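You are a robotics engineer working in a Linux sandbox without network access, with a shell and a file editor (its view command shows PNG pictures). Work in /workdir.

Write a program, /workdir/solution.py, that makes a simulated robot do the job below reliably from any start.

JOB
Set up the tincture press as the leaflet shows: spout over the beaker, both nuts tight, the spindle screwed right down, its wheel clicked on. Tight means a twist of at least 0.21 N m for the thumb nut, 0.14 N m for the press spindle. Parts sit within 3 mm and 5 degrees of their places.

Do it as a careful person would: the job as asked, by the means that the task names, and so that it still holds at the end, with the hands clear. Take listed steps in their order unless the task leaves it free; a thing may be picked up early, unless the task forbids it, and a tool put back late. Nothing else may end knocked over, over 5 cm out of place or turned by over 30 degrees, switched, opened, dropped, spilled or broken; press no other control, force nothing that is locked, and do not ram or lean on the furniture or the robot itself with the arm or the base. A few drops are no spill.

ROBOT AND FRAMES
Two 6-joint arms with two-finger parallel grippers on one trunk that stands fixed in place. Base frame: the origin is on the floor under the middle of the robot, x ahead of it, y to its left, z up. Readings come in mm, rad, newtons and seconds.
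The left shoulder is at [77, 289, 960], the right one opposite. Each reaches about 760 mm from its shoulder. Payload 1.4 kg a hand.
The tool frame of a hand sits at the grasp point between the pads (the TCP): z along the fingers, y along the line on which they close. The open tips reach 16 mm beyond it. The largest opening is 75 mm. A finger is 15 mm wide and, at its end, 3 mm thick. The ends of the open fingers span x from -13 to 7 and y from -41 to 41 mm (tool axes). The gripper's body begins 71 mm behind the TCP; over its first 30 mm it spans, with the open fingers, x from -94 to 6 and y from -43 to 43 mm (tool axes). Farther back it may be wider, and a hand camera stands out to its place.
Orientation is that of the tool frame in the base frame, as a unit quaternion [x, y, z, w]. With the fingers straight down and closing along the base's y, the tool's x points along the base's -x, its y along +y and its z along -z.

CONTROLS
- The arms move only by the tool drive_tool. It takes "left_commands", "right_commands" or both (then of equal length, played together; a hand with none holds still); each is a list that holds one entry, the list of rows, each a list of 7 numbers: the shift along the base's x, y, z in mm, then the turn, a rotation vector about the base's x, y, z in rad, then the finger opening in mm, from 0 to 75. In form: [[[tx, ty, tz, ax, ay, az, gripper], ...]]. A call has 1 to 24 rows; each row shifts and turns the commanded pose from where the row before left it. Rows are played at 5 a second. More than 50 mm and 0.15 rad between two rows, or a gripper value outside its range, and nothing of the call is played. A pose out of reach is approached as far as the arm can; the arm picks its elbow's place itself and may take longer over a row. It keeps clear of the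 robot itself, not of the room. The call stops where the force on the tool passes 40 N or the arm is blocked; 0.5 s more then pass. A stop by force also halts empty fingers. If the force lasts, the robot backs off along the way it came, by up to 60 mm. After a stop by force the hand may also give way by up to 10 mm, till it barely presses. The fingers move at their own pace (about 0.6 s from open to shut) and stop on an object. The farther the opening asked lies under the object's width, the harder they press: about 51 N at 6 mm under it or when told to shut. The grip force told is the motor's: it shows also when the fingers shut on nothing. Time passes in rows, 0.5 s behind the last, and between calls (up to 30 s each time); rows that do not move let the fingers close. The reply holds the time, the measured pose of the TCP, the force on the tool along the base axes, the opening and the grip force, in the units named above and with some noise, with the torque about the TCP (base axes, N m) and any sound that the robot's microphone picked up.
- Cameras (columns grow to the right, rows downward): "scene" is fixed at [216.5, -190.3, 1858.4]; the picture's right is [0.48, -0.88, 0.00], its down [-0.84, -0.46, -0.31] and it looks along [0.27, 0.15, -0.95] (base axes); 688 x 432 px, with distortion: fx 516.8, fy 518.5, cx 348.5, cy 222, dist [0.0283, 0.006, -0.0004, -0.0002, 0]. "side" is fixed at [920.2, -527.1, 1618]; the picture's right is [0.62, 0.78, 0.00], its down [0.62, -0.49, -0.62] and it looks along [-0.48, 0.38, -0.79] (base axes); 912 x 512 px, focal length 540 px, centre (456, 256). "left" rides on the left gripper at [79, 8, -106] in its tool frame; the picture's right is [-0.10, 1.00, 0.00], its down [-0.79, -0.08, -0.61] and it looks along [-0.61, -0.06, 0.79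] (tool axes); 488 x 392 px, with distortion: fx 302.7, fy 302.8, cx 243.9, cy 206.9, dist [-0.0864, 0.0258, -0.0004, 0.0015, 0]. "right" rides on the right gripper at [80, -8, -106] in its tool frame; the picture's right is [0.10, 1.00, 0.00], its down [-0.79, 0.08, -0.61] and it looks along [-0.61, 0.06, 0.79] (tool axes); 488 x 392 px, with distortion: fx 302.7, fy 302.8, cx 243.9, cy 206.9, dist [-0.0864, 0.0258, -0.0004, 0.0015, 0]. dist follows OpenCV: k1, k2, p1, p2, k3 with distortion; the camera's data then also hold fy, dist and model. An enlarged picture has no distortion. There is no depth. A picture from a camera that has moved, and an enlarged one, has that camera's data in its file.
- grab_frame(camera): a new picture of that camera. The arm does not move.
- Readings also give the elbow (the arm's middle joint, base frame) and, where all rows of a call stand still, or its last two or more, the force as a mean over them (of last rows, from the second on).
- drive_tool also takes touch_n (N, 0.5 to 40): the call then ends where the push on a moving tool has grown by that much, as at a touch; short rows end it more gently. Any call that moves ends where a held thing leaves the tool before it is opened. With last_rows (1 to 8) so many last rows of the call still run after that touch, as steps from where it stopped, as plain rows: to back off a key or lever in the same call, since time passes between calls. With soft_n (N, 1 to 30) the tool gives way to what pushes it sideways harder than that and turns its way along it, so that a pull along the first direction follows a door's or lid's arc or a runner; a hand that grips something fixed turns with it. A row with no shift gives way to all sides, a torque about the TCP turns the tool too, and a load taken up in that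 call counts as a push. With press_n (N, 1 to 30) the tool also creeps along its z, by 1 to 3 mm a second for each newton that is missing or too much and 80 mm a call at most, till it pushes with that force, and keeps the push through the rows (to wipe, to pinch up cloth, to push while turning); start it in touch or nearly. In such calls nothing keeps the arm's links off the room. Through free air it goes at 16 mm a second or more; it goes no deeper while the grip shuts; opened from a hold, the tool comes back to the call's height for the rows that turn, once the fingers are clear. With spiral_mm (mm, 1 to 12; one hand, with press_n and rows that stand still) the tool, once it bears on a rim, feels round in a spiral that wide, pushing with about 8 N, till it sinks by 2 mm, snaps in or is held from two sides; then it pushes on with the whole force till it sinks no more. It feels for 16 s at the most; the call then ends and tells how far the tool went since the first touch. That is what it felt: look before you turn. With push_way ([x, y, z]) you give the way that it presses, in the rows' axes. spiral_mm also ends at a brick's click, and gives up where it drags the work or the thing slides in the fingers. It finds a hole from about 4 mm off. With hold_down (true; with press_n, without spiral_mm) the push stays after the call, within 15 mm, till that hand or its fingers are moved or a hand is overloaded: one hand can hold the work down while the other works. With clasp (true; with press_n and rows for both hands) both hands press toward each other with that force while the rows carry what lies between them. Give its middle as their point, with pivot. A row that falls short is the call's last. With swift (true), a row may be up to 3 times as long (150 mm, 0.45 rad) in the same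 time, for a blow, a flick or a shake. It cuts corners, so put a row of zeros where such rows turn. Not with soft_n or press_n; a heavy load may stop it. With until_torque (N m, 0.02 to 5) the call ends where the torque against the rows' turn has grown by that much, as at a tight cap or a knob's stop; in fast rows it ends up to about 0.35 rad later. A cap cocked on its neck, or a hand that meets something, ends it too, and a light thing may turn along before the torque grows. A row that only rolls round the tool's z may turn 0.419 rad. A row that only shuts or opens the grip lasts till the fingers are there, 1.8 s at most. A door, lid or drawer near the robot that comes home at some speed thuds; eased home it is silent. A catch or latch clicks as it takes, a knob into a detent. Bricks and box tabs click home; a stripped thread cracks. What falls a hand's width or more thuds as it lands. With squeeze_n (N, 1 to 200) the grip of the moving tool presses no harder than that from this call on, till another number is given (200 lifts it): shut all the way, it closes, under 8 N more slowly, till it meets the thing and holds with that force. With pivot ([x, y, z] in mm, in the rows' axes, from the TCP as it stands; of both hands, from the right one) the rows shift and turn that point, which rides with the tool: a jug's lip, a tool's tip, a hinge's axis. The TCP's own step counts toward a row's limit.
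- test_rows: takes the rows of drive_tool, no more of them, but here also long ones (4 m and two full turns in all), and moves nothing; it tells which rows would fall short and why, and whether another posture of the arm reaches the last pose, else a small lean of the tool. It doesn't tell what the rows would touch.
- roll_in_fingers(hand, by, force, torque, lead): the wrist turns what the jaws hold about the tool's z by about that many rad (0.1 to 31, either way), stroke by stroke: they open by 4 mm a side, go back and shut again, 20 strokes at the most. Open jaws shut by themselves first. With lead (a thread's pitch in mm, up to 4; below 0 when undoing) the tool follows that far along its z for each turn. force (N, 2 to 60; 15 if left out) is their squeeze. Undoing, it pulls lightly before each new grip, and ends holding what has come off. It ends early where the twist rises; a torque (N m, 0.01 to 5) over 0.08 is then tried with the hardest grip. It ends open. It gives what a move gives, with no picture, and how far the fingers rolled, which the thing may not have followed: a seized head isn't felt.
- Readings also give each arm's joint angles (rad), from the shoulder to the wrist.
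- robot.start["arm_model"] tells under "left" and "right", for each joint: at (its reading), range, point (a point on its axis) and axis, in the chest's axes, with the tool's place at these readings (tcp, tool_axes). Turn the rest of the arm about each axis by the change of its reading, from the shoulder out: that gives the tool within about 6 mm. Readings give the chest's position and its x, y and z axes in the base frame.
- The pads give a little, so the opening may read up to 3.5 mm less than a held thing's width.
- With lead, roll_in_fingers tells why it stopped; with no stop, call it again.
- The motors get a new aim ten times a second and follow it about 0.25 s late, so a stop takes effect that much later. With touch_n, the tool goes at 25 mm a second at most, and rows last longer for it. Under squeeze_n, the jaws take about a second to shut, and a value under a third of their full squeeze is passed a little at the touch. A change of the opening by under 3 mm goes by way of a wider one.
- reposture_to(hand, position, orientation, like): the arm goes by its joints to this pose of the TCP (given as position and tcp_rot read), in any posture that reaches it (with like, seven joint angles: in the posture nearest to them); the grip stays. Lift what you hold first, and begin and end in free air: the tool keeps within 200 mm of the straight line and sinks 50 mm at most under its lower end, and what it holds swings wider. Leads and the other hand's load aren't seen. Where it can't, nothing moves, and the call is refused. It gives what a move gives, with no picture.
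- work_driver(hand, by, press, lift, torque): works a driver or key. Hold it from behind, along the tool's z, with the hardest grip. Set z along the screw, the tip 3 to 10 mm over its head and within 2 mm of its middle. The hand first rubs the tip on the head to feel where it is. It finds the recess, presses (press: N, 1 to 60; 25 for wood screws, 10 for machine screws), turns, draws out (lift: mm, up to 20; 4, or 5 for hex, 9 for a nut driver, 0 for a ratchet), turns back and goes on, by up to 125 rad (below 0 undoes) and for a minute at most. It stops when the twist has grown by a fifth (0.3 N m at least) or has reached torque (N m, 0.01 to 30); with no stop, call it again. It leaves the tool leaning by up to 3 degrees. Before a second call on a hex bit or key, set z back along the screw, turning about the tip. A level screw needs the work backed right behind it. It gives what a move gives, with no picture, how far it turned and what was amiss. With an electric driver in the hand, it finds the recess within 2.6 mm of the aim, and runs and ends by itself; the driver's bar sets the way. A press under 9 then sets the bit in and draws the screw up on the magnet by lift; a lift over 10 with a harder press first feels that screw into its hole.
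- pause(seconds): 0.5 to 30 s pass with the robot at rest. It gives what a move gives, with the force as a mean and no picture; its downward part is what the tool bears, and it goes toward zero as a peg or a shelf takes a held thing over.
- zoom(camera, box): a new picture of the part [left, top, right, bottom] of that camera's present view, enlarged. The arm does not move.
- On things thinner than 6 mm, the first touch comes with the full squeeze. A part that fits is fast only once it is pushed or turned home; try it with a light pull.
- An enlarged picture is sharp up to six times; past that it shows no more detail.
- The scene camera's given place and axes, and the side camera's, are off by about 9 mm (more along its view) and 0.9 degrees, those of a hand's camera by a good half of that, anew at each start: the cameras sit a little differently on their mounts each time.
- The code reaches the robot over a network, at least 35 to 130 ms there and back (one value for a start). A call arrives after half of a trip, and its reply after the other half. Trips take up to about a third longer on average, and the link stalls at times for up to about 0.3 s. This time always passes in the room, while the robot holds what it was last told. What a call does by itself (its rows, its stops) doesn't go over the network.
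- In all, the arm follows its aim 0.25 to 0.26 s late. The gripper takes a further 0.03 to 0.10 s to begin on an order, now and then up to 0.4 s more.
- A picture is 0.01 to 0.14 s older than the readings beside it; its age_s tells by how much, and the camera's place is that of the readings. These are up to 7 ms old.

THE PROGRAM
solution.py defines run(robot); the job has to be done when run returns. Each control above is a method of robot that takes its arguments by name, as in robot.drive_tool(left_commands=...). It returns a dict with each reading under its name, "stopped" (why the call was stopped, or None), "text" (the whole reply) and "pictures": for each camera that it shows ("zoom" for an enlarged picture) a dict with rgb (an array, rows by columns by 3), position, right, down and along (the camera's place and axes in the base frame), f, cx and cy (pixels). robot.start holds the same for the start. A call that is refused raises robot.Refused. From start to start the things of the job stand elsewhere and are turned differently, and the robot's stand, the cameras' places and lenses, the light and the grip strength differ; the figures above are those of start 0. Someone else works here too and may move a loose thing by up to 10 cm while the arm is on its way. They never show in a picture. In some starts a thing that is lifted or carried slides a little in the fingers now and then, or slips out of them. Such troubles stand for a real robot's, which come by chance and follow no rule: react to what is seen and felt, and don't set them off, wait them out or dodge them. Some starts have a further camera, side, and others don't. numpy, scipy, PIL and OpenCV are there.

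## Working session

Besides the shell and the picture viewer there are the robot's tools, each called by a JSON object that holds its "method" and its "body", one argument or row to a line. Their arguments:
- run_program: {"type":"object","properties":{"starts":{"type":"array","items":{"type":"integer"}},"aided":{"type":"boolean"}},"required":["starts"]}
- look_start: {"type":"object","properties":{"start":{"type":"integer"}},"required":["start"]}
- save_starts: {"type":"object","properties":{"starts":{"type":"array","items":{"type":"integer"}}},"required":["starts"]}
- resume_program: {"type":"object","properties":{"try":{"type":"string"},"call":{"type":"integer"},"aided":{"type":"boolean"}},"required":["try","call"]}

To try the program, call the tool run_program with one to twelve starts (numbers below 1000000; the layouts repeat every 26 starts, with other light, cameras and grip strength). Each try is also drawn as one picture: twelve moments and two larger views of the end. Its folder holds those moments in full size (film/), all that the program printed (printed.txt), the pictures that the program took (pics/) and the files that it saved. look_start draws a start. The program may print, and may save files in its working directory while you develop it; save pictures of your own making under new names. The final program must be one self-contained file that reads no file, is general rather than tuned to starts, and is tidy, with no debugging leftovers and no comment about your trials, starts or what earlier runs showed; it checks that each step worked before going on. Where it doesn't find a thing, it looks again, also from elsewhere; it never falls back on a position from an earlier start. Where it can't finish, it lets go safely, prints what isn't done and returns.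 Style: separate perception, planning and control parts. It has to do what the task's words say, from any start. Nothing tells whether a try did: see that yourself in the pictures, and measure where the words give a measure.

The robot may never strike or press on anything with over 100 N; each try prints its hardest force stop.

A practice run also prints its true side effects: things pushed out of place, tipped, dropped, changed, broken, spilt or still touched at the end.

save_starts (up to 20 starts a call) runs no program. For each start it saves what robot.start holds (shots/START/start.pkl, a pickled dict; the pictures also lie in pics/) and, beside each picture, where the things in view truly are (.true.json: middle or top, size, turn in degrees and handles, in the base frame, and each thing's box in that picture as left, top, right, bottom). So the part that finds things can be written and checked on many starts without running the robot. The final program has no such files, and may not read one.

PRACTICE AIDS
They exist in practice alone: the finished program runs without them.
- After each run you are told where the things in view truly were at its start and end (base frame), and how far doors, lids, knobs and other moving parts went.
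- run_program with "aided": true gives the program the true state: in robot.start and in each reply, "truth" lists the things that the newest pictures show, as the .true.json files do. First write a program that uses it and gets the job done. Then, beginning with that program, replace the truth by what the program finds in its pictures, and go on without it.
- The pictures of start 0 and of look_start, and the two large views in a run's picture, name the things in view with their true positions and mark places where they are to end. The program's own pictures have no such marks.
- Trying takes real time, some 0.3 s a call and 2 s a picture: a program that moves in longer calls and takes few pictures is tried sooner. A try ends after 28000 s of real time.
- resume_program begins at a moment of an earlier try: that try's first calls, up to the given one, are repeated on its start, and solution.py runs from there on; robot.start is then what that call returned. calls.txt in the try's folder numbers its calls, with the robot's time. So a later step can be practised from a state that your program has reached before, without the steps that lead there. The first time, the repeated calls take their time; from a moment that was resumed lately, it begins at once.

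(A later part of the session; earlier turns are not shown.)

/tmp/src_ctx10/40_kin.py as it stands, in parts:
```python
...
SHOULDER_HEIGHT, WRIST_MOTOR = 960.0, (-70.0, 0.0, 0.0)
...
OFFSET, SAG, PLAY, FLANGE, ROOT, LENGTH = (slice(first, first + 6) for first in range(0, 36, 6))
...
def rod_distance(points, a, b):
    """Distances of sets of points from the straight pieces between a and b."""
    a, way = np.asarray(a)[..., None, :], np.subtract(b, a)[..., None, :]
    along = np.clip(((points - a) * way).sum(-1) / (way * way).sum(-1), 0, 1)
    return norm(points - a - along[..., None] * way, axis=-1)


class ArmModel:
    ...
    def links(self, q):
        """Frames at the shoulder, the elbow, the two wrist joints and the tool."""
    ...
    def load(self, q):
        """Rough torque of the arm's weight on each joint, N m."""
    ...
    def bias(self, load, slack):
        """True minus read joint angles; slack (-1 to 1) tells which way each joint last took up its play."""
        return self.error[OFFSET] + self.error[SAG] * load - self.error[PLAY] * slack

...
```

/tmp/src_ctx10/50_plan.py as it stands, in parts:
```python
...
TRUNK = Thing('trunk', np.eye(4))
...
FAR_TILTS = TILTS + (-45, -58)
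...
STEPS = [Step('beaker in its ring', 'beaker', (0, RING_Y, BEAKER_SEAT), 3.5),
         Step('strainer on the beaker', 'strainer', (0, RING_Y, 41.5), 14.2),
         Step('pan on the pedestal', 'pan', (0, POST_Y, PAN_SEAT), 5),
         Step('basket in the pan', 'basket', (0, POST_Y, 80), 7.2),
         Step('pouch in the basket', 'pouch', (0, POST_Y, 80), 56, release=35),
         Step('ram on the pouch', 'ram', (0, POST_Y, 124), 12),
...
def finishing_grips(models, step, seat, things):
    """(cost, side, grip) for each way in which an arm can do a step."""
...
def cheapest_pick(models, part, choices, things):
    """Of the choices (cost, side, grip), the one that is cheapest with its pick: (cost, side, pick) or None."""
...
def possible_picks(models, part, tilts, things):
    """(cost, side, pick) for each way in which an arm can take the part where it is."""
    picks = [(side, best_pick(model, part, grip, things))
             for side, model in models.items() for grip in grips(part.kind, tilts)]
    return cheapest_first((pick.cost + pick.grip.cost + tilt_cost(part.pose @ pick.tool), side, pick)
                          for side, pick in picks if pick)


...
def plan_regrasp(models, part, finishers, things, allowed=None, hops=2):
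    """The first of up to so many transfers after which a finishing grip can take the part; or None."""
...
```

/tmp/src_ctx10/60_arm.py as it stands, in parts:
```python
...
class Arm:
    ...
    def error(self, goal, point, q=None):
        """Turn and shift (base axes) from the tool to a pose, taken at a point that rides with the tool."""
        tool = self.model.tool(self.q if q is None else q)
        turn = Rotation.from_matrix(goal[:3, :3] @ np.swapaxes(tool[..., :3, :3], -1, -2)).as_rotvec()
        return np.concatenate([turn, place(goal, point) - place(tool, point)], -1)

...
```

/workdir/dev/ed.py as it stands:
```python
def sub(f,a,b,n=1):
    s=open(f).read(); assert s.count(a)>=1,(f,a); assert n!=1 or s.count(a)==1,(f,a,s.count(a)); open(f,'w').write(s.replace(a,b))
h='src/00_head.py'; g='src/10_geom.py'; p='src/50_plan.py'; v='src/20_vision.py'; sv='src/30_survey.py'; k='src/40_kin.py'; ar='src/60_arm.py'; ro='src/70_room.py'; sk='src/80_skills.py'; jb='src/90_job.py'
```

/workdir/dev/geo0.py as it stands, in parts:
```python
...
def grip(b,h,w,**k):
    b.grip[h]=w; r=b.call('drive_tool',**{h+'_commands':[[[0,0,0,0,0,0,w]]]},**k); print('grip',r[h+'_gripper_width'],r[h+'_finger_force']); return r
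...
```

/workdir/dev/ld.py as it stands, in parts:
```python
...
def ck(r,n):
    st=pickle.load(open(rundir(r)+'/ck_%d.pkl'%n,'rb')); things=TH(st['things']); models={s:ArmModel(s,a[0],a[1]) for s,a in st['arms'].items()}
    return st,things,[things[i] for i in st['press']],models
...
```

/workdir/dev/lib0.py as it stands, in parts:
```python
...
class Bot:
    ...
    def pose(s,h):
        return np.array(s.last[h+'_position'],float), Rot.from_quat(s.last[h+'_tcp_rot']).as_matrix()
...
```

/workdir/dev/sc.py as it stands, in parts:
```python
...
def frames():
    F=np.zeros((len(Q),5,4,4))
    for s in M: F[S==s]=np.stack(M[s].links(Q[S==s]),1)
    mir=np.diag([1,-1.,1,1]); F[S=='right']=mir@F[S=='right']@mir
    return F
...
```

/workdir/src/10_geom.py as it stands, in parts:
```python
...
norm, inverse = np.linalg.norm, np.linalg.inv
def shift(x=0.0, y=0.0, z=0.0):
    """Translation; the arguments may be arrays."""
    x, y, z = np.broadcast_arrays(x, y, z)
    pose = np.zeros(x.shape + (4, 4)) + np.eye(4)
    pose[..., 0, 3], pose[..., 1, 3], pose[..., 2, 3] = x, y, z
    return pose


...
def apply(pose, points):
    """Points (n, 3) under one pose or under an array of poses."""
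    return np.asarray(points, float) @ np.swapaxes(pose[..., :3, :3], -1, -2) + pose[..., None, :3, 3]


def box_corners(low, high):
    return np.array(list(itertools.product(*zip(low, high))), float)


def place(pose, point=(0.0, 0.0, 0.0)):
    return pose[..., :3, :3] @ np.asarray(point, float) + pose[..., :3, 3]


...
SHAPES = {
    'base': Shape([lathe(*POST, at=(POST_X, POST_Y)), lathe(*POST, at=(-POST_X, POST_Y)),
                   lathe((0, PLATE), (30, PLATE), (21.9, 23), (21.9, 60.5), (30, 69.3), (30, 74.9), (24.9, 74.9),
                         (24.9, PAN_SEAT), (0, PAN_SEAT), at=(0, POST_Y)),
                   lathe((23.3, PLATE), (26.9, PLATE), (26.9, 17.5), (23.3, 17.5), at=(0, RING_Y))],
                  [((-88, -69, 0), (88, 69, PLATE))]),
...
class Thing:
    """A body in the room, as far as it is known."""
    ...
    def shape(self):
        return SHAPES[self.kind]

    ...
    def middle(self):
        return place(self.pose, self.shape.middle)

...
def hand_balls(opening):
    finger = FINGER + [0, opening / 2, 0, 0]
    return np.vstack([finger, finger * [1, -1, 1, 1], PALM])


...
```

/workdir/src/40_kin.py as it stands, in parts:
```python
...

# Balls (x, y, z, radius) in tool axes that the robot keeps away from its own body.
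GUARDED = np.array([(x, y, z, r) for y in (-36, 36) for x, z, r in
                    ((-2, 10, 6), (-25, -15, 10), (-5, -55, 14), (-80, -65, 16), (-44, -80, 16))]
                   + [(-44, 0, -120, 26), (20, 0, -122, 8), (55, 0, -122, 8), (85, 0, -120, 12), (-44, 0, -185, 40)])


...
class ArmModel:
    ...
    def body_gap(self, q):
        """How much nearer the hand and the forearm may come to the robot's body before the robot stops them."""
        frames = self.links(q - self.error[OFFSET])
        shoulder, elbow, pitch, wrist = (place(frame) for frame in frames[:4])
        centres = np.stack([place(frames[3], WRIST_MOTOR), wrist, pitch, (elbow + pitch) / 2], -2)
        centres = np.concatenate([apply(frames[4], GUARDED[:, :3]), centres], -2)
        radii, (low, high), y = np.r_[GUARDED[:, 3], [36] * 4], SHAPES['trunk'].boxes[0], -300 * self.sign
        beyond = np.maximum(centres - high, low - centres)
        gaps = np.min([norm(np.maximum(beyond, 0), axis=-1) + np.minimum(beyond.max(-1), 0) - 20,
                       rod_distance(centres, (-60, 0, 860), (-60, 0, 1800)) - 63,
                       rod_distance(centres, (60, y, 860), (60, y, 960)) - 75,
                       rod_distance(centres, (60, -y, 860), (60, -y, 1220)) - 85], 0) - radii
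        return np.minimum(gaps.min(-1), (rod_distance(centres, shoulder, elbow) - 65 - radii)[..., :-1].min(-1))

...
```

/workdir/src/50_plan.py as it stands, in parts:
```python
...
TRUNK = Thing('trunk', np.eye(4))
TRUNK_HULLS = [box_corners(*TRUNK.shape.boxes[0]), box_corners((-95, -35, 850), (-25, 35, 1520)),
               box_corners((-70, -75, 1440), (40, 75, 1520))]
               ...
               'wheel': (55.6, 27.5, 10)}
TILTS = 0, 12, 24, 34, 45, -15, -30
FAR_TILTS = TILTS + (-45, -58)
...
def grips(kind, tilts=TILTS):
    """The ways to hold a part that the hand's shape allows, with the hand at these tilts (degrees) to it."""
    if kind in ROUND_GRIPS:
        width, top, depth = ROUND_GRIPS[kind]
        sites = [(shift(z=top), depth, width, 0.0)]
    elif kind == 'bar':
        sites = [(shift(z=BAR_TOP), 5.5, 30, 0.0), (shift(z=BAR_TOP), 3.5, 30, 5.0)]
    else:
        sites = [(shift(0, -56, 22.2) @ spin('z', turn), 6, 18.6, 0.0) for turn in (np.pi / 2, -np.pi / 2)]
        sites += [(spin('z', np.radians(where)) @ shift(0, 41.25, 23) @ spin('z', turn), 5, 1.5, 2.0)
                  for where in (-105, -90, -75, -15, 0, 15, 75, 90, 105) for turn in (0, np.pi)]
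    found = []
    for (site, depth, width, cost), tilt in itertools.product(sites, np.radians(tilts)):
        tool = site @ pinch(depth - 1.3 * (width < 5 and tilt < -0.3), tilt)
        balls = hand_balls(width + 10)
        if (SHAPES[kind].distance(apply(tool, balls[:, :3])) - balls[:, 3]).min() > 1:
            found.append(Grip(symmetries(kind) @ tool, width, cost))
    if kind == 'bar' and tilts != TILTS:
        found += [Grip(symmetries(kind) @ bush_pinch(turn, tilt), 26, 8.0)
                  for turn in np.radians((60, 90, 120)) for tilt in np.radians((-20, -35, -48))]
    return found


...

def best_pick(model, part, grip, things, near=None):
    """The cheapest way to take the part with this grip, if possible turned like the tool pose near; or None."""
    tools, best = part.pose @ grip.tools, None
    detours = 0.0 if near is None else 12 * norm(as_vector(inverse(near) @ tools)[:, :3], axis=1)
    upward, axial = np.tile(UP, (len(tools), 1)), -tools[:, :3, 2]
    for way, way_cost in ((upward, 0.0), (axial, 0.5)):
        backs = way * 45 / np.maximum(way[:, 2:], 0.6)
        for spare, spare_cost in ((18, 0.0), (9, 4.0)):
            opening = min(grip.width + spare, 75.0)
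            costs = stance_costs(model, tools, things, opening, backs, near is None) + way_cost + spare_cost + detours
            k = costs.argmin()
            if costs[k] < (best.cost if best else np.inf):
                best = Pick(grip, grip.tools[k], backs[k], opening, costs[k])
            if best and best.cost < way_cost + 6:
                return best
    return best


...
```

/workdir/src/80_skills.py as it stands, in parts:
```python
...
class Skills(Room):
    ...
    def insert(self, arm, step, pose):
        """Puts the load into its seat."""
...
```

View /tmp/m.png

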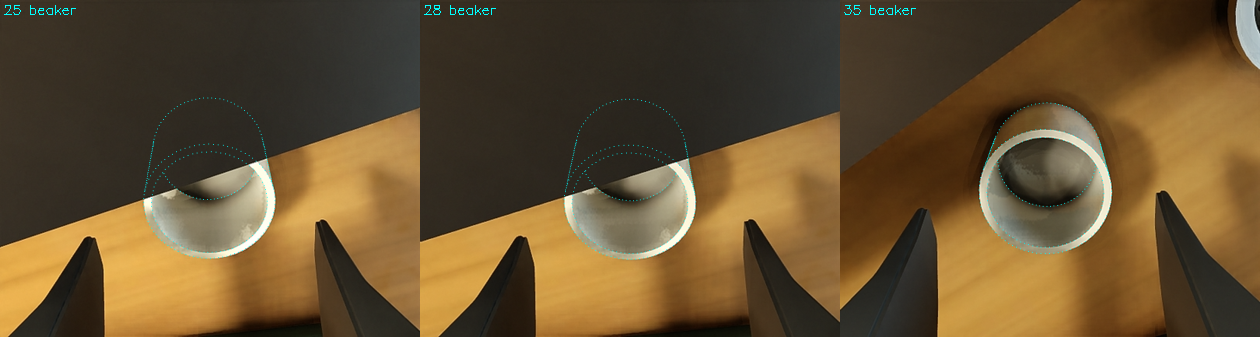

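```bash
cd /workdir; cat src/20_vision.py
```

```text
# ======================================================================================
# Perception: pictures and outline fitting
# ======================================================================================

DIRECTIONS = 8


def given_camera_pose(data):
    u, _, vt = np.linalg.svd(np.c_[data['right'], data['down'], data['along']])
    pose = shift(*data['position'])
    pose[:3, :3] = u @ vt
    return pose


class Picture:
    """An undistorted picture with the pose of its camera; a hand's picture also knows the fingers."""

    def __init__(self, rgb, focal, centre, pose, mount=None, opening=0.0):
        self.rgb, self.focal, self.centre, self.pose = rgb, focal, np.array(centre) - 0.5, pose
        self.mount, self.opening = mount, opening
        self.size = np.array(rgb.shape[1::-1])
        self.blank = np.zeros(rgb.shape[:2], bool)

    @cached_property
    def halved(self):
        half = Picture(cv2.resize(self.rgb, None, fx=0.5, fy=0.5, interpolation=cv2.INTER_AREA), self.focal / 2,
                       (self.centre + 0.5) / 2, self.pose, self.mount, self.opening)
        half.blank = self.blank[::2, ::2][:half.size[1], :half.size[0]]
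        return half

    def move_camera(self, move):
        self.pose = self.halved.pose = move @ self.pose

    def blank_out(self, points):
        """Leaves the hull of the points out of account."""
        if ((points - self.eye) @ self.pose[:3, 2]).min() > 20:
            hull = cv2.convexHull(self.pixels(points).clip(-1e4, 1e4).astype(np.int32))
            self.blank = cv2.fillConvexPoly(self.blank.astype(np.uint8), hull, 1) > 0

    def sees(self, thing):
        """Whether nearly all of the thing lies in the picture and outside its blanks."""
        pixels = self.pixels(apply(thing.pose, thing.shape.skin))
        x, y = pixels[self.shows(pixels)].astype(int).T
        return (~self.blank[y, x]).sum() > 0.85 * len(pixels)

    @property
    def eye(self):
        return self.pose[:3, 3]

    def pixels(self, points):
        local = (points - self.eye) @ self.pose[:3, :3]
        return local[..., :2] / np.maximum(local[..., 2:], 1.0) * self.focal + self.centre

    def shows(self, pixels, border=4):
        return ((pixels > border) & (pixels < self.size - 1 - border)).all(-1)

    def on_level(self, pixels, height):
        """Where the rays through the pixels meet a level plane."""
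        flat = (np.asarray(pixels, float) - self.centre) / self.focal
        rays = np.concatenate([flat, np.ones_like(flat[..., :1])], -1) @ self.pose[:3, :3].T
        return self.eye + rays * (height - self.eye[2]) / rays[..., 2:]

    def scale(self, point):
        """Pixels for each mm at a point."""
        return self.focal / max((point - self.eye) @ self.pose[:3, 2], 30.0)

    @cached_property
    def gradients(self):
        """Products (xx, xy, yy) of the colour gradients, in units of a just noticeable edge."""
        products, level = np.zeros(self.rgb.shape, np.float32), 0
        for channel in cv2.split(self.rgb):
            image = cv2.GaussianBlur(channel.astype(np.float32), (0, 0), 0.8)
            gx, gy = cv2.Sobel(image, -1, 1, 0, scale=1 / 8), cv2.Sobel(image, -1, 0, 1, scale=1 / 8)
            for k, (first, second) in enumerate(((gx, gx), (gx, gy), (gy, gy))):
                products[..., k] += first * second
            level += image / 3
        products /= cv2.GaussianBlur(level, (0, 0), 6)[..., None] + 8
        products[self.blank] = 0
        products /= 0.12 + 4 * np.median((products[::4, ::4, 0] + products[::4, ::4, 2])[~self.blank[::4, ::4]])
        return products

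    @cached_property
    def edge_maps(self):
        """For each direction of the normal, how well each pixel lies on such an edge (0 to 255)."""
        xx, xy, yy = np.moveaxis(self.gradients, -1, 0)
        maps = []
        for angle in np.arange(DIRECTIONS) * np.pi / DIRECTIONS:
            c, s = np.float32(np.cos(angle)), np.float32(np.sin(angle))
            across = c * c * xx + 2 * c * s * xy + s * s * yy
            quality = across / (across + 1.5) * (across / (xx + yy + 1e-4)) ** 3
            maps.append(cv2.convertScaleAbs(cv2.GaussianBlur(quality, (0, 0), 1.2), alpha=255))
        return maps

    def nearest_edges(self, pixels, normals, width):
        """For each point, the distance along its normal to the best edge nearby, and that edge's weight."""
        steps = np.arange(-int(2.5 * width) - 2, int(2.5 * width) + 3, dtype=np.float32)
        where = (pixels[:, None] + steps[:, None] * normals[:, None]).astype(np.float32)
        xx, xy, yy = cv2.split(cv2.remap(self.gradients, where[..., 0], where[..., 1], cv2.INTER_LINEAR))
        c, s = normals[:, :1], normals[:, 1:]
        across = np.maximum(c * c * xx + 2 * c * s * xy + s * s * yy, 0)
        strength = np.sqrt(across)
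        before, here, after = strength[:, :-2], strength[:, 1:-1], strength[:, 2:]
        peak = (here >= before) & (here > after)
        offset = steps[1:-1] + peak * 0.5 * (before - after) / np.minimum(before - 2 * here + after, -1e-6)
        quality = (across / (across + 1) * (across / (xx + yy + 1e-4)) ** 3)[:, 1:-1]
        weight = peak * quality * np.exp(-0.5 * (offset / width) ** 2)
        best = np.arange(len(pixels)), weight.argmax(1)
        return offset[best], weight[best]


def visible_edges(picture, things, hiders=(), spacing=5.0):
    """Points and directions of those edges of the things that the picture can show."""
    points, tangents = [], []
    for thing in things:
        step = 1.5 ** round(np.log(spacing / picture.scale(place(thing.pose))) / np.log(1.5))
        p, t = thing.shape.outline(place(inverse(thing.pose), picture.eye), step)
        points.append(apply(thing.pose, p))
        tangents.append(t @ thing.pose[:3, :3].T)
    points, tangents = np.vstack(points), np.vstack(tangents)
    seen = picture.shows(picture.pixels(points))
    for thing in (*things, *hiders):
        back = inverse(thing.pose)
        seen[seen] = ~thing.shape.hides(apply(back, points[seen]), place(back, picture.eye))
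    if picture.mount is not None:
        to_tool = picture.mount @ inverse(picture.pose)
        seen &= ~behind_fingers(apply(to_tool, points), picture.mount[:3, 3], picture.opening)
    return points[seen], tangents[seen]


def edge_normals(picture, points, tangents):
    pixels = picture.pixels(points)
    along = picture.pixels(points + 0.1 * tangents) - pixels
    return pixels, along[:, ::-1] * [1, -1] / (norm(along, axis=1, keepdims=True) + 1e-12)


def moved(things, move):
    return [Thing(thing.kind, move @ thing.pose) for thing in things]


def fit(pictures, things, frame, doubt, hiders=(), widths=(6, 4, 2.5, 1.5, 1.2)):
    """The rigid motion that lays the things' edges on those of the pictures, and how well they lie (0 to 1).

    things may also hold a list for each picture. doubt holds the expected size of the three turns
    and three shifts, in the axes of frame.
    """
    prior = np.diag(1 / np.array(doubt, float) ** 2)
    groups = things if isinstance(things[0], list) else [things] * len(pictures)
    change, to_frame, score = np.eye(4), inverse(frame), 0.0
    for width in widths:
        start = frame @ change @ to_frame
        edges = [(picture, *visible_edges(picture, moved(group, start), hiders))
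                 for picture, group in zip(pictures, groups)]
        edges = [entry for entry in edges if len(entry[1]) >= 8]
        if not edges:
            return np.eye(4), 0.0
        for _ in range(3):
            since = frame @ change @ to_frame @ inverse(start)
            matrix, vector, weights = prior.copy(), -prior @ as_vector(change), []
            for picture, points, tangents in edges:
                points = apply(since, points)
                pixels, normals = edge_normals(picture, points, tangents @ since[:3, :3].T)
                offset, weight = picture.nearest_edges(pixels, normals, width)
                slope = np.c_[normals * picture.focal, -((pixels - picture.centre) * normals).sum(1)]
                slope /= ((points - picture.eye) @ picture.pose[:3, 2])[:, None]
                slope = slope @ (to_frame @ picture.pose)[:3, :3].T
                jacobian = np.c_[np.cross(apply(to_frame, points), slope), slope]
                trust = weight / (2 * width) ** 2
                matrix += jacobian.T @ (jacobian * trust[:, None])
                vector += jacobian.T @ (trust * offset)
                weights.append(weight)
            change = motion(np.linalg.solve(matrix, vector)) @ change
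            score = float(np.concatenate(weights).mean())
    return frame @ change @ to_frame, score


def slide_search(picture, things, reach, hiders=(), level=True):
    """The shift (level, or across the view), up to reach mm, under which the edges match best, and that match."""
    points, tangents = visible_edges(picture, things, hiders)
    if len(points) < 8:
        return np.eye(4), 0.0
    middle = points.mean(0)
    span = int(reach * picture.scale(middle)) + 1
    pixels, normals = edge_normals(picture, points, tangents)
    pixels = np.round(pixels).astype(int)
    turns = np.round(np.arctan2(normals[:, 1], normals[:, 0]) / np.pi * DIRECTIONS).astype(int) % DIRECTIONS
    low, high = pixels.min(0) - span, pixels.max(0) + span + 1
    start, stop = np.maximum(low, 0), np.minimum(high, picture.size)
    window = np.zeros((DIRECTIONS, *(high - low)[::-1]), np.float32)
    for k, edge_map in enumerate(picture.edge_maps):
        window[k, start[1] - low[1]:stop[1] - low[1], start[0] - low[0]:stop[0] - low[0]] = \
            edge_map[start[1]:stop[1], start[0]:stop[0]]
    total = np.zeros((2 * span + 1, 2 * span + 1), np.float32)
    for (x, y), k in zip(pixels - low - span, turns):
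        total += window[k, y:y + 2 * span + 1, x:x + 2 * span + 1]
    y, x = np.unravel_index(total.argmax(), total.shape)
    if level:
        offset = picture.on_level(picture.pixels(middle) + [x - span, y - span], middle[2]) - middle
    else:
        offset = picture.pose[:3, :2] @ [x - span, y - span] / picture.scale(middle)
    return shift(*offset), float(total.max()) / 255 / len(points)


def conviction(picture, thing, hiders=(), width=1.2):
    """How well a thing's edges lie on those of the picture, on all its sides and in all directions (0 to 1)."""
    points, tangents = visible_edges(picture, [thing], hiders)
    if len(points) < 8:
        return 0.0
    pixels, normals = edge_normals(picture, points, tangents)
    weights, ways = picture.nearest_edges(pixels, normals, width)[1], ring(0, 0, 1, 0, 0.5)[0][:, :2]
    shares = np.vstack([(ways @ normals.T) ** 4, np.maximum(ways @ (pixels - pixels.mean(0)).T, 0)]) + 1e-9
    return float(np.sqrt(weights.mean() * (shares @ weights / shares.sum(1)).min()))


def refine(picture, thing, doubt=(0.005, 0.005, 0.1, 5, 5, 2), hiders=(), widths=(4, 2.5, 1.5, 1.2)):
    """(score, thing) after fitting it to the picture."""
    move, score = fit([picture], [thing], shift(*thing.middle), doubt, hiders, widths)
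    return score, Thing(thing.kind, move @ thing.pose)


def slid(picture, thing, reach, hiders=(), level=True):
    """(score, thing) after the shift that matches best."""
    move, score = slide_search(picture, [thing], reach, hiders, level)
    return score, Thing(thing.kind, move @ thing.pose)


def best_of(found):
    return max(found, key=lambda entry: entry[0])


def best_first(found):
    return sorted(found, key=lambda entry: -entry[0])


def best_turn(picture, part, hiders):
    """The part, turned about the vertical so that the most of its edges are met; in doubt it is turned least."""
    middle, found = place(part.pose) if part.kind == 'pan' else part.middle, []
    for turn in np.radians(np.arange(-16, 17, 4) if part.kind in ('bar', *REVERSIBLE) else np.arange(-180, 180, 4)):
        score, thing = slid(picture, Thing(part.kind, turned_about(middle, turn * UP) @ part.pose), 6, hiders)
        evidence = (score - 0.1) * len(visible_edges(picture, [thing], hiders)[0])
        found.append((evidence * (1 - 0.03 * min(abs(turn), 1)), thing))
    return best_of(found)[1]


def tilt_freedom(part):
    """How far a fit may tilt a part, as a factor: the lumpy outline of the pouch tells little about that."""
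    return 0.15 if part.kind == 'pouch' and lean(part.pose) < 0.08 else 1.0


def neighbours(part, things):
    """Those of the things that may hide some of a part."""
    return [thing for thing in things if thing.kind != 'board' and norm(thing.middle - part.middle) < 300]


def locate(picture, part, things, reach):
    """(score, thing) of a loose part within reach of its supposed place among the things."""
    hiders = neighbours(part, things)
    sight = (part.middle - picture.eye) / norm(part.middle - picture.eye)
    if sight[2] > -0.55:
        return locate_by_size(picture, part, hiders, reach, sight * [1, 1, 0])
    part = best_of(slid(picture, look, reach, hiders) for look in part.looks)[1]
    if not part.shape.symmetric or abs(part.pose[2, 2]) < 0.7:
        part = best_of(slid(picture, look, 3, hiders) for look in best_turn(picture, part, hiders).looks)[1]
    guesses = [rest(part, things, tipping=False)]
    if part.kind == 'nut' and abs(part.pose[2, 2]) > 0.7:
        guesses.append(rest(reversed_part(part), things, tipping=False))
    for x, y in ((0, 0), (5, 0), (-5, 0), (0, 5), (0, -5), (9, 0), (-9, 0), (0, 9), (0, -9)):
        pose = rest(Thing(part.kind, shift(x, y) @ part.pose), things)
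        if all(norm(as_vector(inverse(other) @ pose) / [0.1, 0.1, 0.1, 99, 99, 4]) > 1 for other in guesses):
            guesses.append(pose)
    found = []
    for pose in guesses:
        thing = slid(picture, Thing(part.kind, pose), 12, hiders)[1]
        tilt = 0.04 * tilt_freedom(thing)
        score, thing = refine(picture, thing, (tilt, tilt, 0.1, 4, 4, 2), hiders, (6, 4, 2.5, 1.5, 1.2))
        seen, whole = (len(visible_edges(picture, [thing], others)[0]) for others in (hiders, ()))
        unrest = norm(as_vector(inverse(thing.pose) @ rest(thing, things)) / [0.3, 0.3, 99, 99, 99, 8])
        unlikely = 0.04 * min(unrest, 1) + 0.07 * (thing.pose[2, 2] < -0.7)
        found.append((score * np.sqrt(seen / max(whole, 1)) - unlikely, thing))
    return best_of(found)


def locate_by_size(picture, part, hiders, reach, away):
    """(score, thing) of a loose part in a flat view, where only its size tells how far away it is."""
    found = []
    for depth, look in itertools.product(range(-24, 25, 8), part.looks):
        guess = slid(picture, Thing(part.kind, shift(*depth * away) @ look.pose), reach, hiders, level=False)[1]
        score, thing = refine(picture, guess, (0.04, 0.04, 0.1, 4, 4, 2), hiders, (6, 4, 2.5, 1.5, 1.2))
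        found.append((score - 0.002 * norm((thing.middle - part.middle) * [1, 1, 3]), thing))
    return best_of(found)


def locate_placed(picture, part, hiders, reach=8):
    """(score, thing) of a part that sits on the press, perhaps somewhat askew."""
    looks = part.looks
    if part.kind == 'pan':
        looks = [Thing(part.kind, part.pose @ turn) for turn in spin('z', np.linspace(-0.18, 0.18, 7))]
    guesses = [part] + [slid(picture, look, reach, hiders, level=False)[1] for look in looks]
    found = [refine(picture, guess, (0.04, 0.04, 0.06, 1.5, 1.5, 2.5), hiders, (6, 4, 2.5, 1.5, 1.2))
             for guess in guesses]
    return best_of(found) if best_of(found)[0] > found[0][0] + 0.03 else found[0]


def locate_held(picture, part, tool, hiders=(), loose=False):
    """Pose of a part between the fingers, and how well it fits; a loose one may have swung far round the pads."""
    pads = tool @ shift(z=8)
    best, swings = (part.pose, 0.0), (0.0, -0.2, 0.2, -0.45, 0.45) if loose else (0.0,)
    for swing, look in [(None, part), *itertools.product(swings, part.looks)]:
        guess = pads @ spin('y', swing or 0.0) @ inverse(pads) @ look.pose
        if swing is not None:
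            guess = slide_search(picture, [Thing(part.kind, guess)], 7, hiders, level=False)[0] @ guess
        doubt = *np.multiply((0.03, 0.06, 0.03), 1 if swing else tilt_freedom(part)), 2, 1.5, 2
        move, score = fit([picture], [Thing(part.kind, guess)], pads, doubt, hiders)
        if score > best[1] + (0.08 if swing else 0.01):
            best = move @ guess, score
    return best


def measure_mount(pictures, openings):
    """The camera's true pose in the tool frame from pictures of its fingers (posed in tool axes), and the match."""
    mount, mirror = pictures[0].pose, np.diag([1.0, -1.0, 1.0, 1.0])
    fingers = [[Thing('finger', side @ shift(y=opening / 2)) for side in (np.eye(4), mirror)] for opening in openings]
    move, score = fit(pictures, fingers, mount, [0.007] * 3 + [3, 3, 8], widths=(25, 18, 12, 8, 5, 3, 2, 1.5))
    return inverse(move) @ mount, score
```

```bash
cd /workdir; export OMP_NUM_THREADS=1; cp -r src /tmp/src_ctx11a; python3 - <<'E'
exec(open('/workdir/dev/ed.py').read())
sub(k,'''        frames = self.links(q - self.error[OFFSET])
        shoulder, elbow, pitch, wrist = (place(frame) for frame in frames[:4])
        centres = np.stack([place(frames[3], WRIST_MOTOR), wrist, pitch, (elbow + pitch) / 2], -2)
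        centres = np.concatenate([apply(frames[4], GUARDED[:, :3]), centres], -2)
        radii, (low, high), y = np.r_[GUARDED[:, 3], [36] * 4], SHAPES['trunk'].boxes[0], -300 * self.sign
        beyond = np.maximum(centres - high, low - centres)
        gaps = np.min([norm(np.maximum(beyond, 0), axis=-1) + np.minimum(beyond.max(-1), 0) - 20,
''','''        frames = self.links(q - self.bias(self.load(q), 0))
        shoulder, elbow, pitch, wrist = (place(frame) for frame in frames[:4])
        centres = np.stack([place(frames[3], WRIST_MOTOR), wrist, pitch, (elbow + pitch) / 2], -2)
        centres = np.concatenate([apply(frames[4], GUARDED[:, :3]), centres], -2)
        radii, y = np.r_[GUARDED[:, 3], [36] * 4], -300 * self.sign
        beyond = np.maximum(centres - SHELF[1], SHELF[0] - centres)
        gaps = np.min([norm(np.maximum(beyond, 0), axis=-1) + np.minimum(beyond.max(-1), 0) - SHELF_GUARD,
''')
sub(k,'''# Balls (x, y, z, radius) in tool axes that the robot keeps away from its own body.
GUARDED = np.array([(x, y, z, r) for y in (-36, 36) for x, z, r in
                    ((-2, 10, 6), (-25, -15, 10), (-5, -55, 14), (-80, -65, 16), (-44, -80, 16))]
                   + [(-44, 0, -120, 26), (20, 0, -122, 8), (55, 0, -122, 8), (85, 0, -120, 12), (-44, 0, -185, 40)])
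''','''# Balls (x, y, z, radius) in tool axes that the robot keeps away from its own body, and what each needs
# in addition from the shelf on which the arms stand; the last four are those of the wrist and the forearm.
GUARDED = np.array([(x, y, z, r) for y in (-36, 36) for x, z, r in
                    ((-2, 10, 6), (-25, -15, 10), (-5, -55, 14), (-80, -65, 16), (-44, -80, 16))]
                   + [(-44, 0, -120, 26), (20, 0, -122, 8), (55, 0, -122, 8), (85, 0, -120, 12), (-44, 0, -185, 40)])
''')
E
grep -n "trunk" src/*.py
```

```text
src/10_geom.py:265:    'trunk': Shape([lathe((0, 860), (35, 860), (35, 1800), (0, 1800), at=(-60, 0))],
src/50_plan.py:5:TRUNK = Thing('trunk', np.eye(4))
```

```bash
cd /workdir; export OMP_NUM_THREADS=1; cp /tmp/src_ctx11a/40_kin.py src/40_kin.py; sed -n 262,270p src/10_geom.py; python3 - <<'E'
exec(open('/workdir/dev/ed.py').read())
sub(k,'''        frames = self.links(q - self.error[OFFSET])
        shoulder, elbow, pitch, wrist = (place(frame) for frame in frames[:4])
        centres = np.stack([place(frames[3], WRIST_MOTOR), wrist, pitch, (elbow + pitch) / 2], -2)
        centres = np.concatenate([apply(frames[4], GUARDED[:, :3]), centres], -2)
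        radii, (low, high), y = np.r_[GUARDED[:, 3], [36] * 4], SHAPES['trunk'].boxes[0], -300 * self.sign
        beyond = np.maximum(centres - high, low - centres)
        gaps = np.min([norm(np.maximum(beyond, 0), axis=-1) + np.minimum(beyond.max(-1), 0) - 20,
                       rod_distance(centres, (-60, 0, 860), (-60, 0, 1800)) - 63,
                       rod_distance(centres, (60, y, 860), (60, y, 960)) - 75,
                       rod_distance(centres, (60, -y, 860), (60, -y, 1220)) - 85], 0) - radii
        return np.minimum(gaps.min(-1), (rod_distance(centres, shoulder, elbow) - 65 - radii)[..., :-1].min(-1))
''','''        frames = self.links(q - self.bias(self.load(q), 0))
        shoulder, elbow, pitch, wrist = (place(frame) for frame in frames[:4])
        forearm = np.stack([place(frames[3], WRIST_MOTOR), wrist, pitch, (elbow + pitch) / 2], -2)
        centres = np.concatenate([apply(frames[4], GUARDED[:, :3]), forearm], -2)
        radii, y = np.r_[GUARDED[:, 3], [36] * 4], -300 * self.sign
        gaps = (shelf_distance(apply(frames[4], OPEN_HAND[:, :3])) - 0.8 * OPEN_HAND[:, 3] - 11,
                shelf_distance(forearm) - 56,
                rod_distance(centres, (-60, 0, 860), (-60, 0, 1800)) - radii - 63,
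                rod_distance(centres, (60, y, 860), (60, y, 960)) - radii - 75,
                rod_distance(centres, (60, -y, 860), (60, -y, 1220)) - radii - 85,
                (rod_distance(centres, shoulder, elbow) - radii - 65)[..., :-1])
        return np.concatenate(gaps, -1).min(-1)
''')
sub(k,'''                   + [(-44, 0, -120, 26), (20, 0, -122, 8), (55, 0, -122, 8), (85, 0, -120, 12), (-44, 0, -185, 40)])


def rod''','''                   + [(-44, 0, -120, 26), (20, 0, -122, 8), (55, 0, -122, 8), (85, 0, -120, 12), (-44, 0, -185, 40)])
OPEN_HAND = hand_balls(75)
SHELF = SHAPES['trunk'].boxes[0]


def shelf_distance(points):
    """Distances of points from the shelf on which the arms stand; below zero inside it."""
    beyond = np.maximum(points - SHELF[1], SHELF[0] - points)
    return norm(np.maximum(beyond, 0), axis=-1) + np.minimum(beyond.max(-1), 0)


def rod''')
sub(p,"box_corners(*TRUNK.shape.boxes[0])","box_corners(*SHELF)")
sub(p,'''        sites = [(shift(z=top), depth, width, 0.0)]
''','''        sites = [(shift(z=top), depth, width, 0.0)]
        sites += [(shift(z=LOW_GRIP_TOP), depth, width, 3.0)] * (kind in TALL_AND_PLAIN and tilts != TILTS)
''')
sub(p,'''TILTS = 0, 12,''','''TALL_AND_PLAIN, LOW_GRIP_TOP = ('beaker', 'basket', 'pouch', 'sleeve'), 30
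TILTS = 0, 12,''')
sub(p,'''def best_pick(model, part, grip, things, near=None):''','''def shelf_costs(model, part, tools, backs):
    """Costs of the robot's shelf hiding the part from the hand's camera, or being in its way as it is lifted."""
    (_, _, _), (front, side, top) = SHELF
    if part.middle[0] > front + 130 or abs(part.middle[1]) > side + 60:
        return 0.0
    sights = place(tools @ model.mount) - part.middle
    passing = part.middle + sights * (top - part.middle[2]) / np.maximum(sights[:, 2:], top - part.middle[2])
    skin = apply(part.pose, part.shape.skin[::3])
    gaps = np.min([shelf_distance(skin + share * backs[:, None]).min(1) for share in (0.15, 0.4, 1)], 0)
    return np.maximum(front + 30 - passing[:, 0], 0) / 3 + np.maximum(15 - gaps, 0) ** 2 / 12


def best_pick(model, part, grip, things, near=None):''')
sub(p,'''        backs = way * 45 / np.maximum(way[:, 2:], 0.6)
''','''        backs = way * 45 / np.maximum(way[:, 2:], 0.6)
        extra = way_cost + detours + shelf_costs(model, part, tools, backs)
''')
sub(p,"backs, near is None) + way_cost + spare_cost + detours","backs, near is None) + spare_cost + extra")
sub(p,"(_, _, _), (front, side, top) = SHELF","front, side, top = SHELF[1]")
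E
cat > /tmp/ne.py <<'E'
import sys,re; sys.path.insert(0,'/workdir/dev')
from ld import *
st,things,press,models=ck('034_start18',331)
def desc(way):
    pk=way if isinstance(way,Pick) else way.pick
    t=pk.grip.tools[0]
    return 'tilt %d z %.0f cost %.1f open %d back %s'%(round(np.degrees(np.arctan2(t[2,0],-t[2,2]))),t[2,3],pk.cost,pk.opening,pk.back.round())
print([(t.kind,t.middle.round()) for t in things])
step=STEPS[4]
for x in (195,188,182,176):
    part=Thing('pouch',shift(x,336,740)); obs=[t for t in things if t.kind!='pouch']+[TRUNK]
    t0=time.time()
    fin=finishing_grips(models,step,press[0].pose@step.seat,obs)
    d=cheapest_pick(models,part,fin,obs)
    w=None if d else plan_regrasp(models,part,fin,obs)
    print(x,'direct' if d else 'regrasp' if w else 'NONE',desc(d[2]) if d else desc(w) if w else '',round(time.time()-t0,1))
print('--- bare table')
fixed=[t for t in things if t.kind in ('base','leaflet')]+[TRUNK]
for kind,r in (('beaker',22),('strainer',23.5),('basket',29),('pouch',24),('ram',25.5),('sleeve',10),('nut',15),('spindle',14),('wheel',28)):
    for y in (0,150,300,390):
        row=[]
        for x in (160+r,170+r,180+r,195+r):
            part=Thing(kind,shift(x,y,740)); pk=possible_picks(models,part,FAR_TILTS,fixed)
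            row.append('%d: %s'%(x,desc(pk[0][2])[:24] if pk else 'NONE'))
        print(kind,y,' | '.join(row))
E
python3 /tmp/ne.py
```

```text
    'ring': Shape([lathe((16.6, 0), (24, 0), (24, 17), (16.6, 17))]),
    'block': Shape([lathe((7.6, 23.9), (7.61, 23.9), (7.6, 24))], [((-20, -20, 0), (20, 20, 24))]),
    'pin': Shape([lathe((0, 0), (4.5, 0), (4.5, 14), (0, 14))]),
    'trunk': Shape([lathe((0, 860), (35, 860), (35, 1800), (0, 1800), at=(-60, 0))],
                   [((-100, -415, 790), (162, 415, 858))]),
    'finger': Shape(wires=[[(5.8, 0, 15.1), (5.8, 2.7, 15.1), (5.8, 5.2, 1.1), (6, 7.4, -12), (6.2, 12.6, -24.9),
                            (6, 18.6, -38.9)],
                           [(-5.1, 0, 15.1), (-12.8, 0, 7.1), (-23.2, 0.3, -4.9), (-38, 1.4, -20.9), (-49, 2, -35)]]),
}
[('base', array([401.,  92., 834.])), ('board', array([ 367., -253.,  744.])), ('board', array([396., 369., 744.])), ('ring', array([300., 296., 756.])), ('block', array([ 476., -319.,  760.])), ('pin', array([ 478., -169.,  755.])), ('pin', array([ 477., -224.,  755.])), ('leaflet', array([691.,  11., 881.])), ('sleeve', array([ 620., -288.,  769.])), ('nut', array([253., -48., 748.])), ('sleeve', array([ 297., -240.,  777.])), ('spindle', array([ 495., -261.,  781.])), ('bar', array([ 440., -228.,  759.])), ('wheel', array([ 264., -328.,  760.])), ('ram', array([242., 450., 765.])), ('nut', array([ 196., -226.,  748.])), ('pouch', array([195., 336., 762.])), ('beaker', array([392.,  54., 775.])), ('strainer', array([392.,  54., 793.])), ('pan', array([405., 111., 822.])), ('basket', array([408., 123., 848.]))]
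195 regrasp tilt 24 z 32 cost 8.7 open 65 back [20. -0. 45.] 4.0
188 NONE  3.0
182 NONE  2.9
176 NONE  3.4
--- bare table
beaker 0 182: tilt 34 z 41 cost 19.1 o | 192: tilt 34 z 41 cost 3.8 op | 202: tilt 34 z 41 cost 1.8 op | 217: tilt 12 z 42 cost 1.3 op
beaker 150 182: tilt 12 z 42 cost 37.3 o | 192: tilt 12 z 42 cost 19.2 o | 202: tilt 12 z 42 cost 14.3 o | 217: tilt 34 z 41 cost 1.9 op
beaker 300 182: NONE | 192: tilt 34 z 29 cost 4.5 op | 202: tilt 34 z 41 cost 1.2 op | 217: tilt 24 z 42 cost 1.0 op
beaker 390 182: NONE | 192: tilt 34 z 29 cost 4.3 op | 202: tilt 34 z 41 cost 1.1 op | 217: tilt 24 z 42 cost 1.0 op
strainer 0 183: tilt 34 z 29 cost 6.2 op | 193: tilt 34 z 29 cost 2.7 op | 203: tilt 34 z 29 cost 2.2 op | 218: tilt 12 z 31 cost 1.6 op
strainer 150 183: tilt 12 z 31 cost 24.1 o | 193: tilt 12 z 31 cost 17.3 o | 203: tilt 34 z 29 cost 3.7 op | 218: tilt 12 z 31 cost 2.2 op
strainer 300 183: tilt 45 z 27 cost 9.7 op | 193: tilt 34 z 29 cost 2.5 op | 203: tilt 34 z 29 cost 1.7 op | 218: tilt 24 z 30 cost 1.7 op
strainer 390 183: tilt 34 z 29 cost 7.0 op | 193: tilt 34 z 29 cost 2.5 op | 203: tilt 34 z 29 cost 1.7 op | 218: tilt 24 z 30 cost 1.7 op
basket 0 189: tilt 34 z 55 cost 17.3 o | 199: tilt 45 z 55 cost 3.1 op | 209: tilt 24 z 56 cost 1.1 op | 224: tilt 12 z 56 cost 1.0 op
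basket 150 189: tilt 12 z 56 cost 35.9 o | 199: tilt 12 z 56 cost 14.5 o | 209: tilt 45 z 55 cost 3.9 op | 224: tilt 24 z 56 cost 1.5 op
basket 300 189: tilt 45 z 29 cost 15.9 o | 199: tilt 34 z 55 cost 3.4 op | 209: tilt 24 z 56 cost 1.1 op | 224: tilt 12 z 56 cost 0.9 op
basket 390 189: tilt 45 z 29 cost 16.4 o | 199: tilt 34 z 55 cost 5.5 op | 209: tilt 24 z 56 cost 1.2 op | 224: tilt 12 z 56 cost 1.1 op
pouch 0 184: tilt 34 z 45 cost 14.7 o | 194: tilt 45 z 44 cost 2.8 op | 204: tilt 34 z 45 cost 1.6 op | 219: tilt 12 z 46 cost 1.2 op
pouch 150 184: tilt 12 z 46 cost 32.8 o | 194: tilt 12 z 46 cost 16.0 o | 204: tilt 34 z 31 cost 4.7 op | 219: tilt 12 z 46 cost 2.2 op
pouch 300 184: NONE | 194: tilt 34 z 31 cost 2.7 op | 204: tilt 34 z 45 cost 0.9 op | 219: tilt 24 z 46 cost 0.9 op
pouch 390 184: tilt 45 z 30 cost 22.9 o | 194: tilt 34 z 45 cost 4.6 op | 204: tilt 34 z 45 cost 1.0 op | 219: tilt 24 z 46 cost 0.9 op
ram 0 185: tilt 45 z 33 cost 4.6 op | 195: tilt 34 z 33 cost 2.4 op | 205: tilt 34 z 33 cost 1.9 op | 220: tilt 12 z 34 cost 1.4 op
ram 150 185: tilt 12 z 34 cost 23.0 o | 195: tilt 12 z 34 cost 16.4 o | 205: tilt 34 z 33 cost 5.8 op | 220: tilt 12 z 34 cost 1.5 op
ram 300 185: NONE | 195: tilt 34 z 33 cost 2.6 op | 205: tilt 34 z 33 cost 1.3 op | 220: tilt 24 z 34 cost 1.4 op
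ram 390 185: NONE | 195: tilt 34 z 33 cost 2.3 op | 205: tilt 34 z 33 cost 1.4 op | 220: tilt 24 z 34 cost 1.4 op
sleeve 0 170: tilt 45 z 27 cost 23.2 o | 180: tilt 34 z 28 cost 8.4 op | 190: tilt 34 z 52 cost 3.9 op | 205: tilt 34 z 52 cost 1.3 op
sleeve 150 170: NONE | 180: tilt 12 z 28 cost 25.9 o | 190: tilt 12 z 52 cost 14.9 o | 205: tilt 34 z 28 cost 3.7 op
sleeve 300 170: NONE | 180: NONE | 190: tilt 34 z 28 cost 6.9 op | 205: tilt 34 z 52 cost 1.0 op
sleeve 390 170: NONE | 180: NONE | 190: tilt 34 z 28 cost 4.8 op | 205: tilt 34 z 52 cost 1.0 op
nut 0 175: tilt 34 z 19 cost 10.7 o | 185: tilt 34 z 19 cost 7.8 op | 195: tilt 34 z 19 cost 4.2 op | 210: tilt 24 z 20 cost 4.0 op
nut 150 175: tilt 12 z 21 cost 38.3 o | 185: tilt 12 z 21 cost 21.9 o | 195: tilt 34 z 19 cost 8.7 op | 210: tilt 24 z 20 cost 4.1 op
nut 300 175: NONE | 185: tilt 34 z 19 cost 7.7 op | 195: tilt 34 z 19 cost 6.0 op | 210: tilt 34 z 19 cost 3.6 op
nut 390 175: tilt 34 z 19 cost 24.3 o | 185: tilt 34 z 19 cost 7.7 op | 195: tilt 34 z 19 cost 3.9 op | 210: tilt 34 z 19 cost 3.7 op
spindle 0 174: NONE | 184: tilt 34 z 60 cost 6.7 op | 194: tilt 34 z 60 cost 1.6 op | 209: tilt 24 z 61 cost 1.1 op
spindle 150 174: NONE | 184: tilt 12 z 62 cost 23.1 o | 194: tilt 12 z 62 cost 13.0 o | 209: tilt 45 z 59 cost 2.0 op
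spindle 300 174: NONE | 184: NONE | 194: tilt 45 z 59 cost 2.2 op | 209: tilt 24 z 61 cost 0.8 op
spindle 390 174: NONE | 184: NONE | 194: tilt 45 z 59 cost 1.6 op | 209: tilt 24 z 61 cost 0.8 op
wheel 0 188: tilt 34 z 24 cost 6.7 op | 198: tilt 34 z 24 cost 3.6 op | 208: tilt 24 z 24 cost 3.5 op | 223: tilt 12 z 24 cost 2.6 op
wheel 150 188: tilt 12 z 24 cost 23.4 o | 198: tilt 34 z 24 cost 18.7 o | 208: tilt 12 z 24 cost 13.6 o | 223: tilt 12 z 24 cost 2.6 op
wheel 300 188: tilt 34 z 24 cost 7.7 op | 198: tilt 34 z 24 cost 3.0 op | 208: tilt 34 z 24 cost 2.4 op | 223: tilt 24 z 24 cost 2.5 op
wheel 390 188: tilt 34 z 24 cost 6.4 op | 198: tilt 34 z 24 cost 5.1 op | 208: tilt 34 z 24 cost 2.4 op | 223: tilt 24 z 24 cost 2.5 op
```

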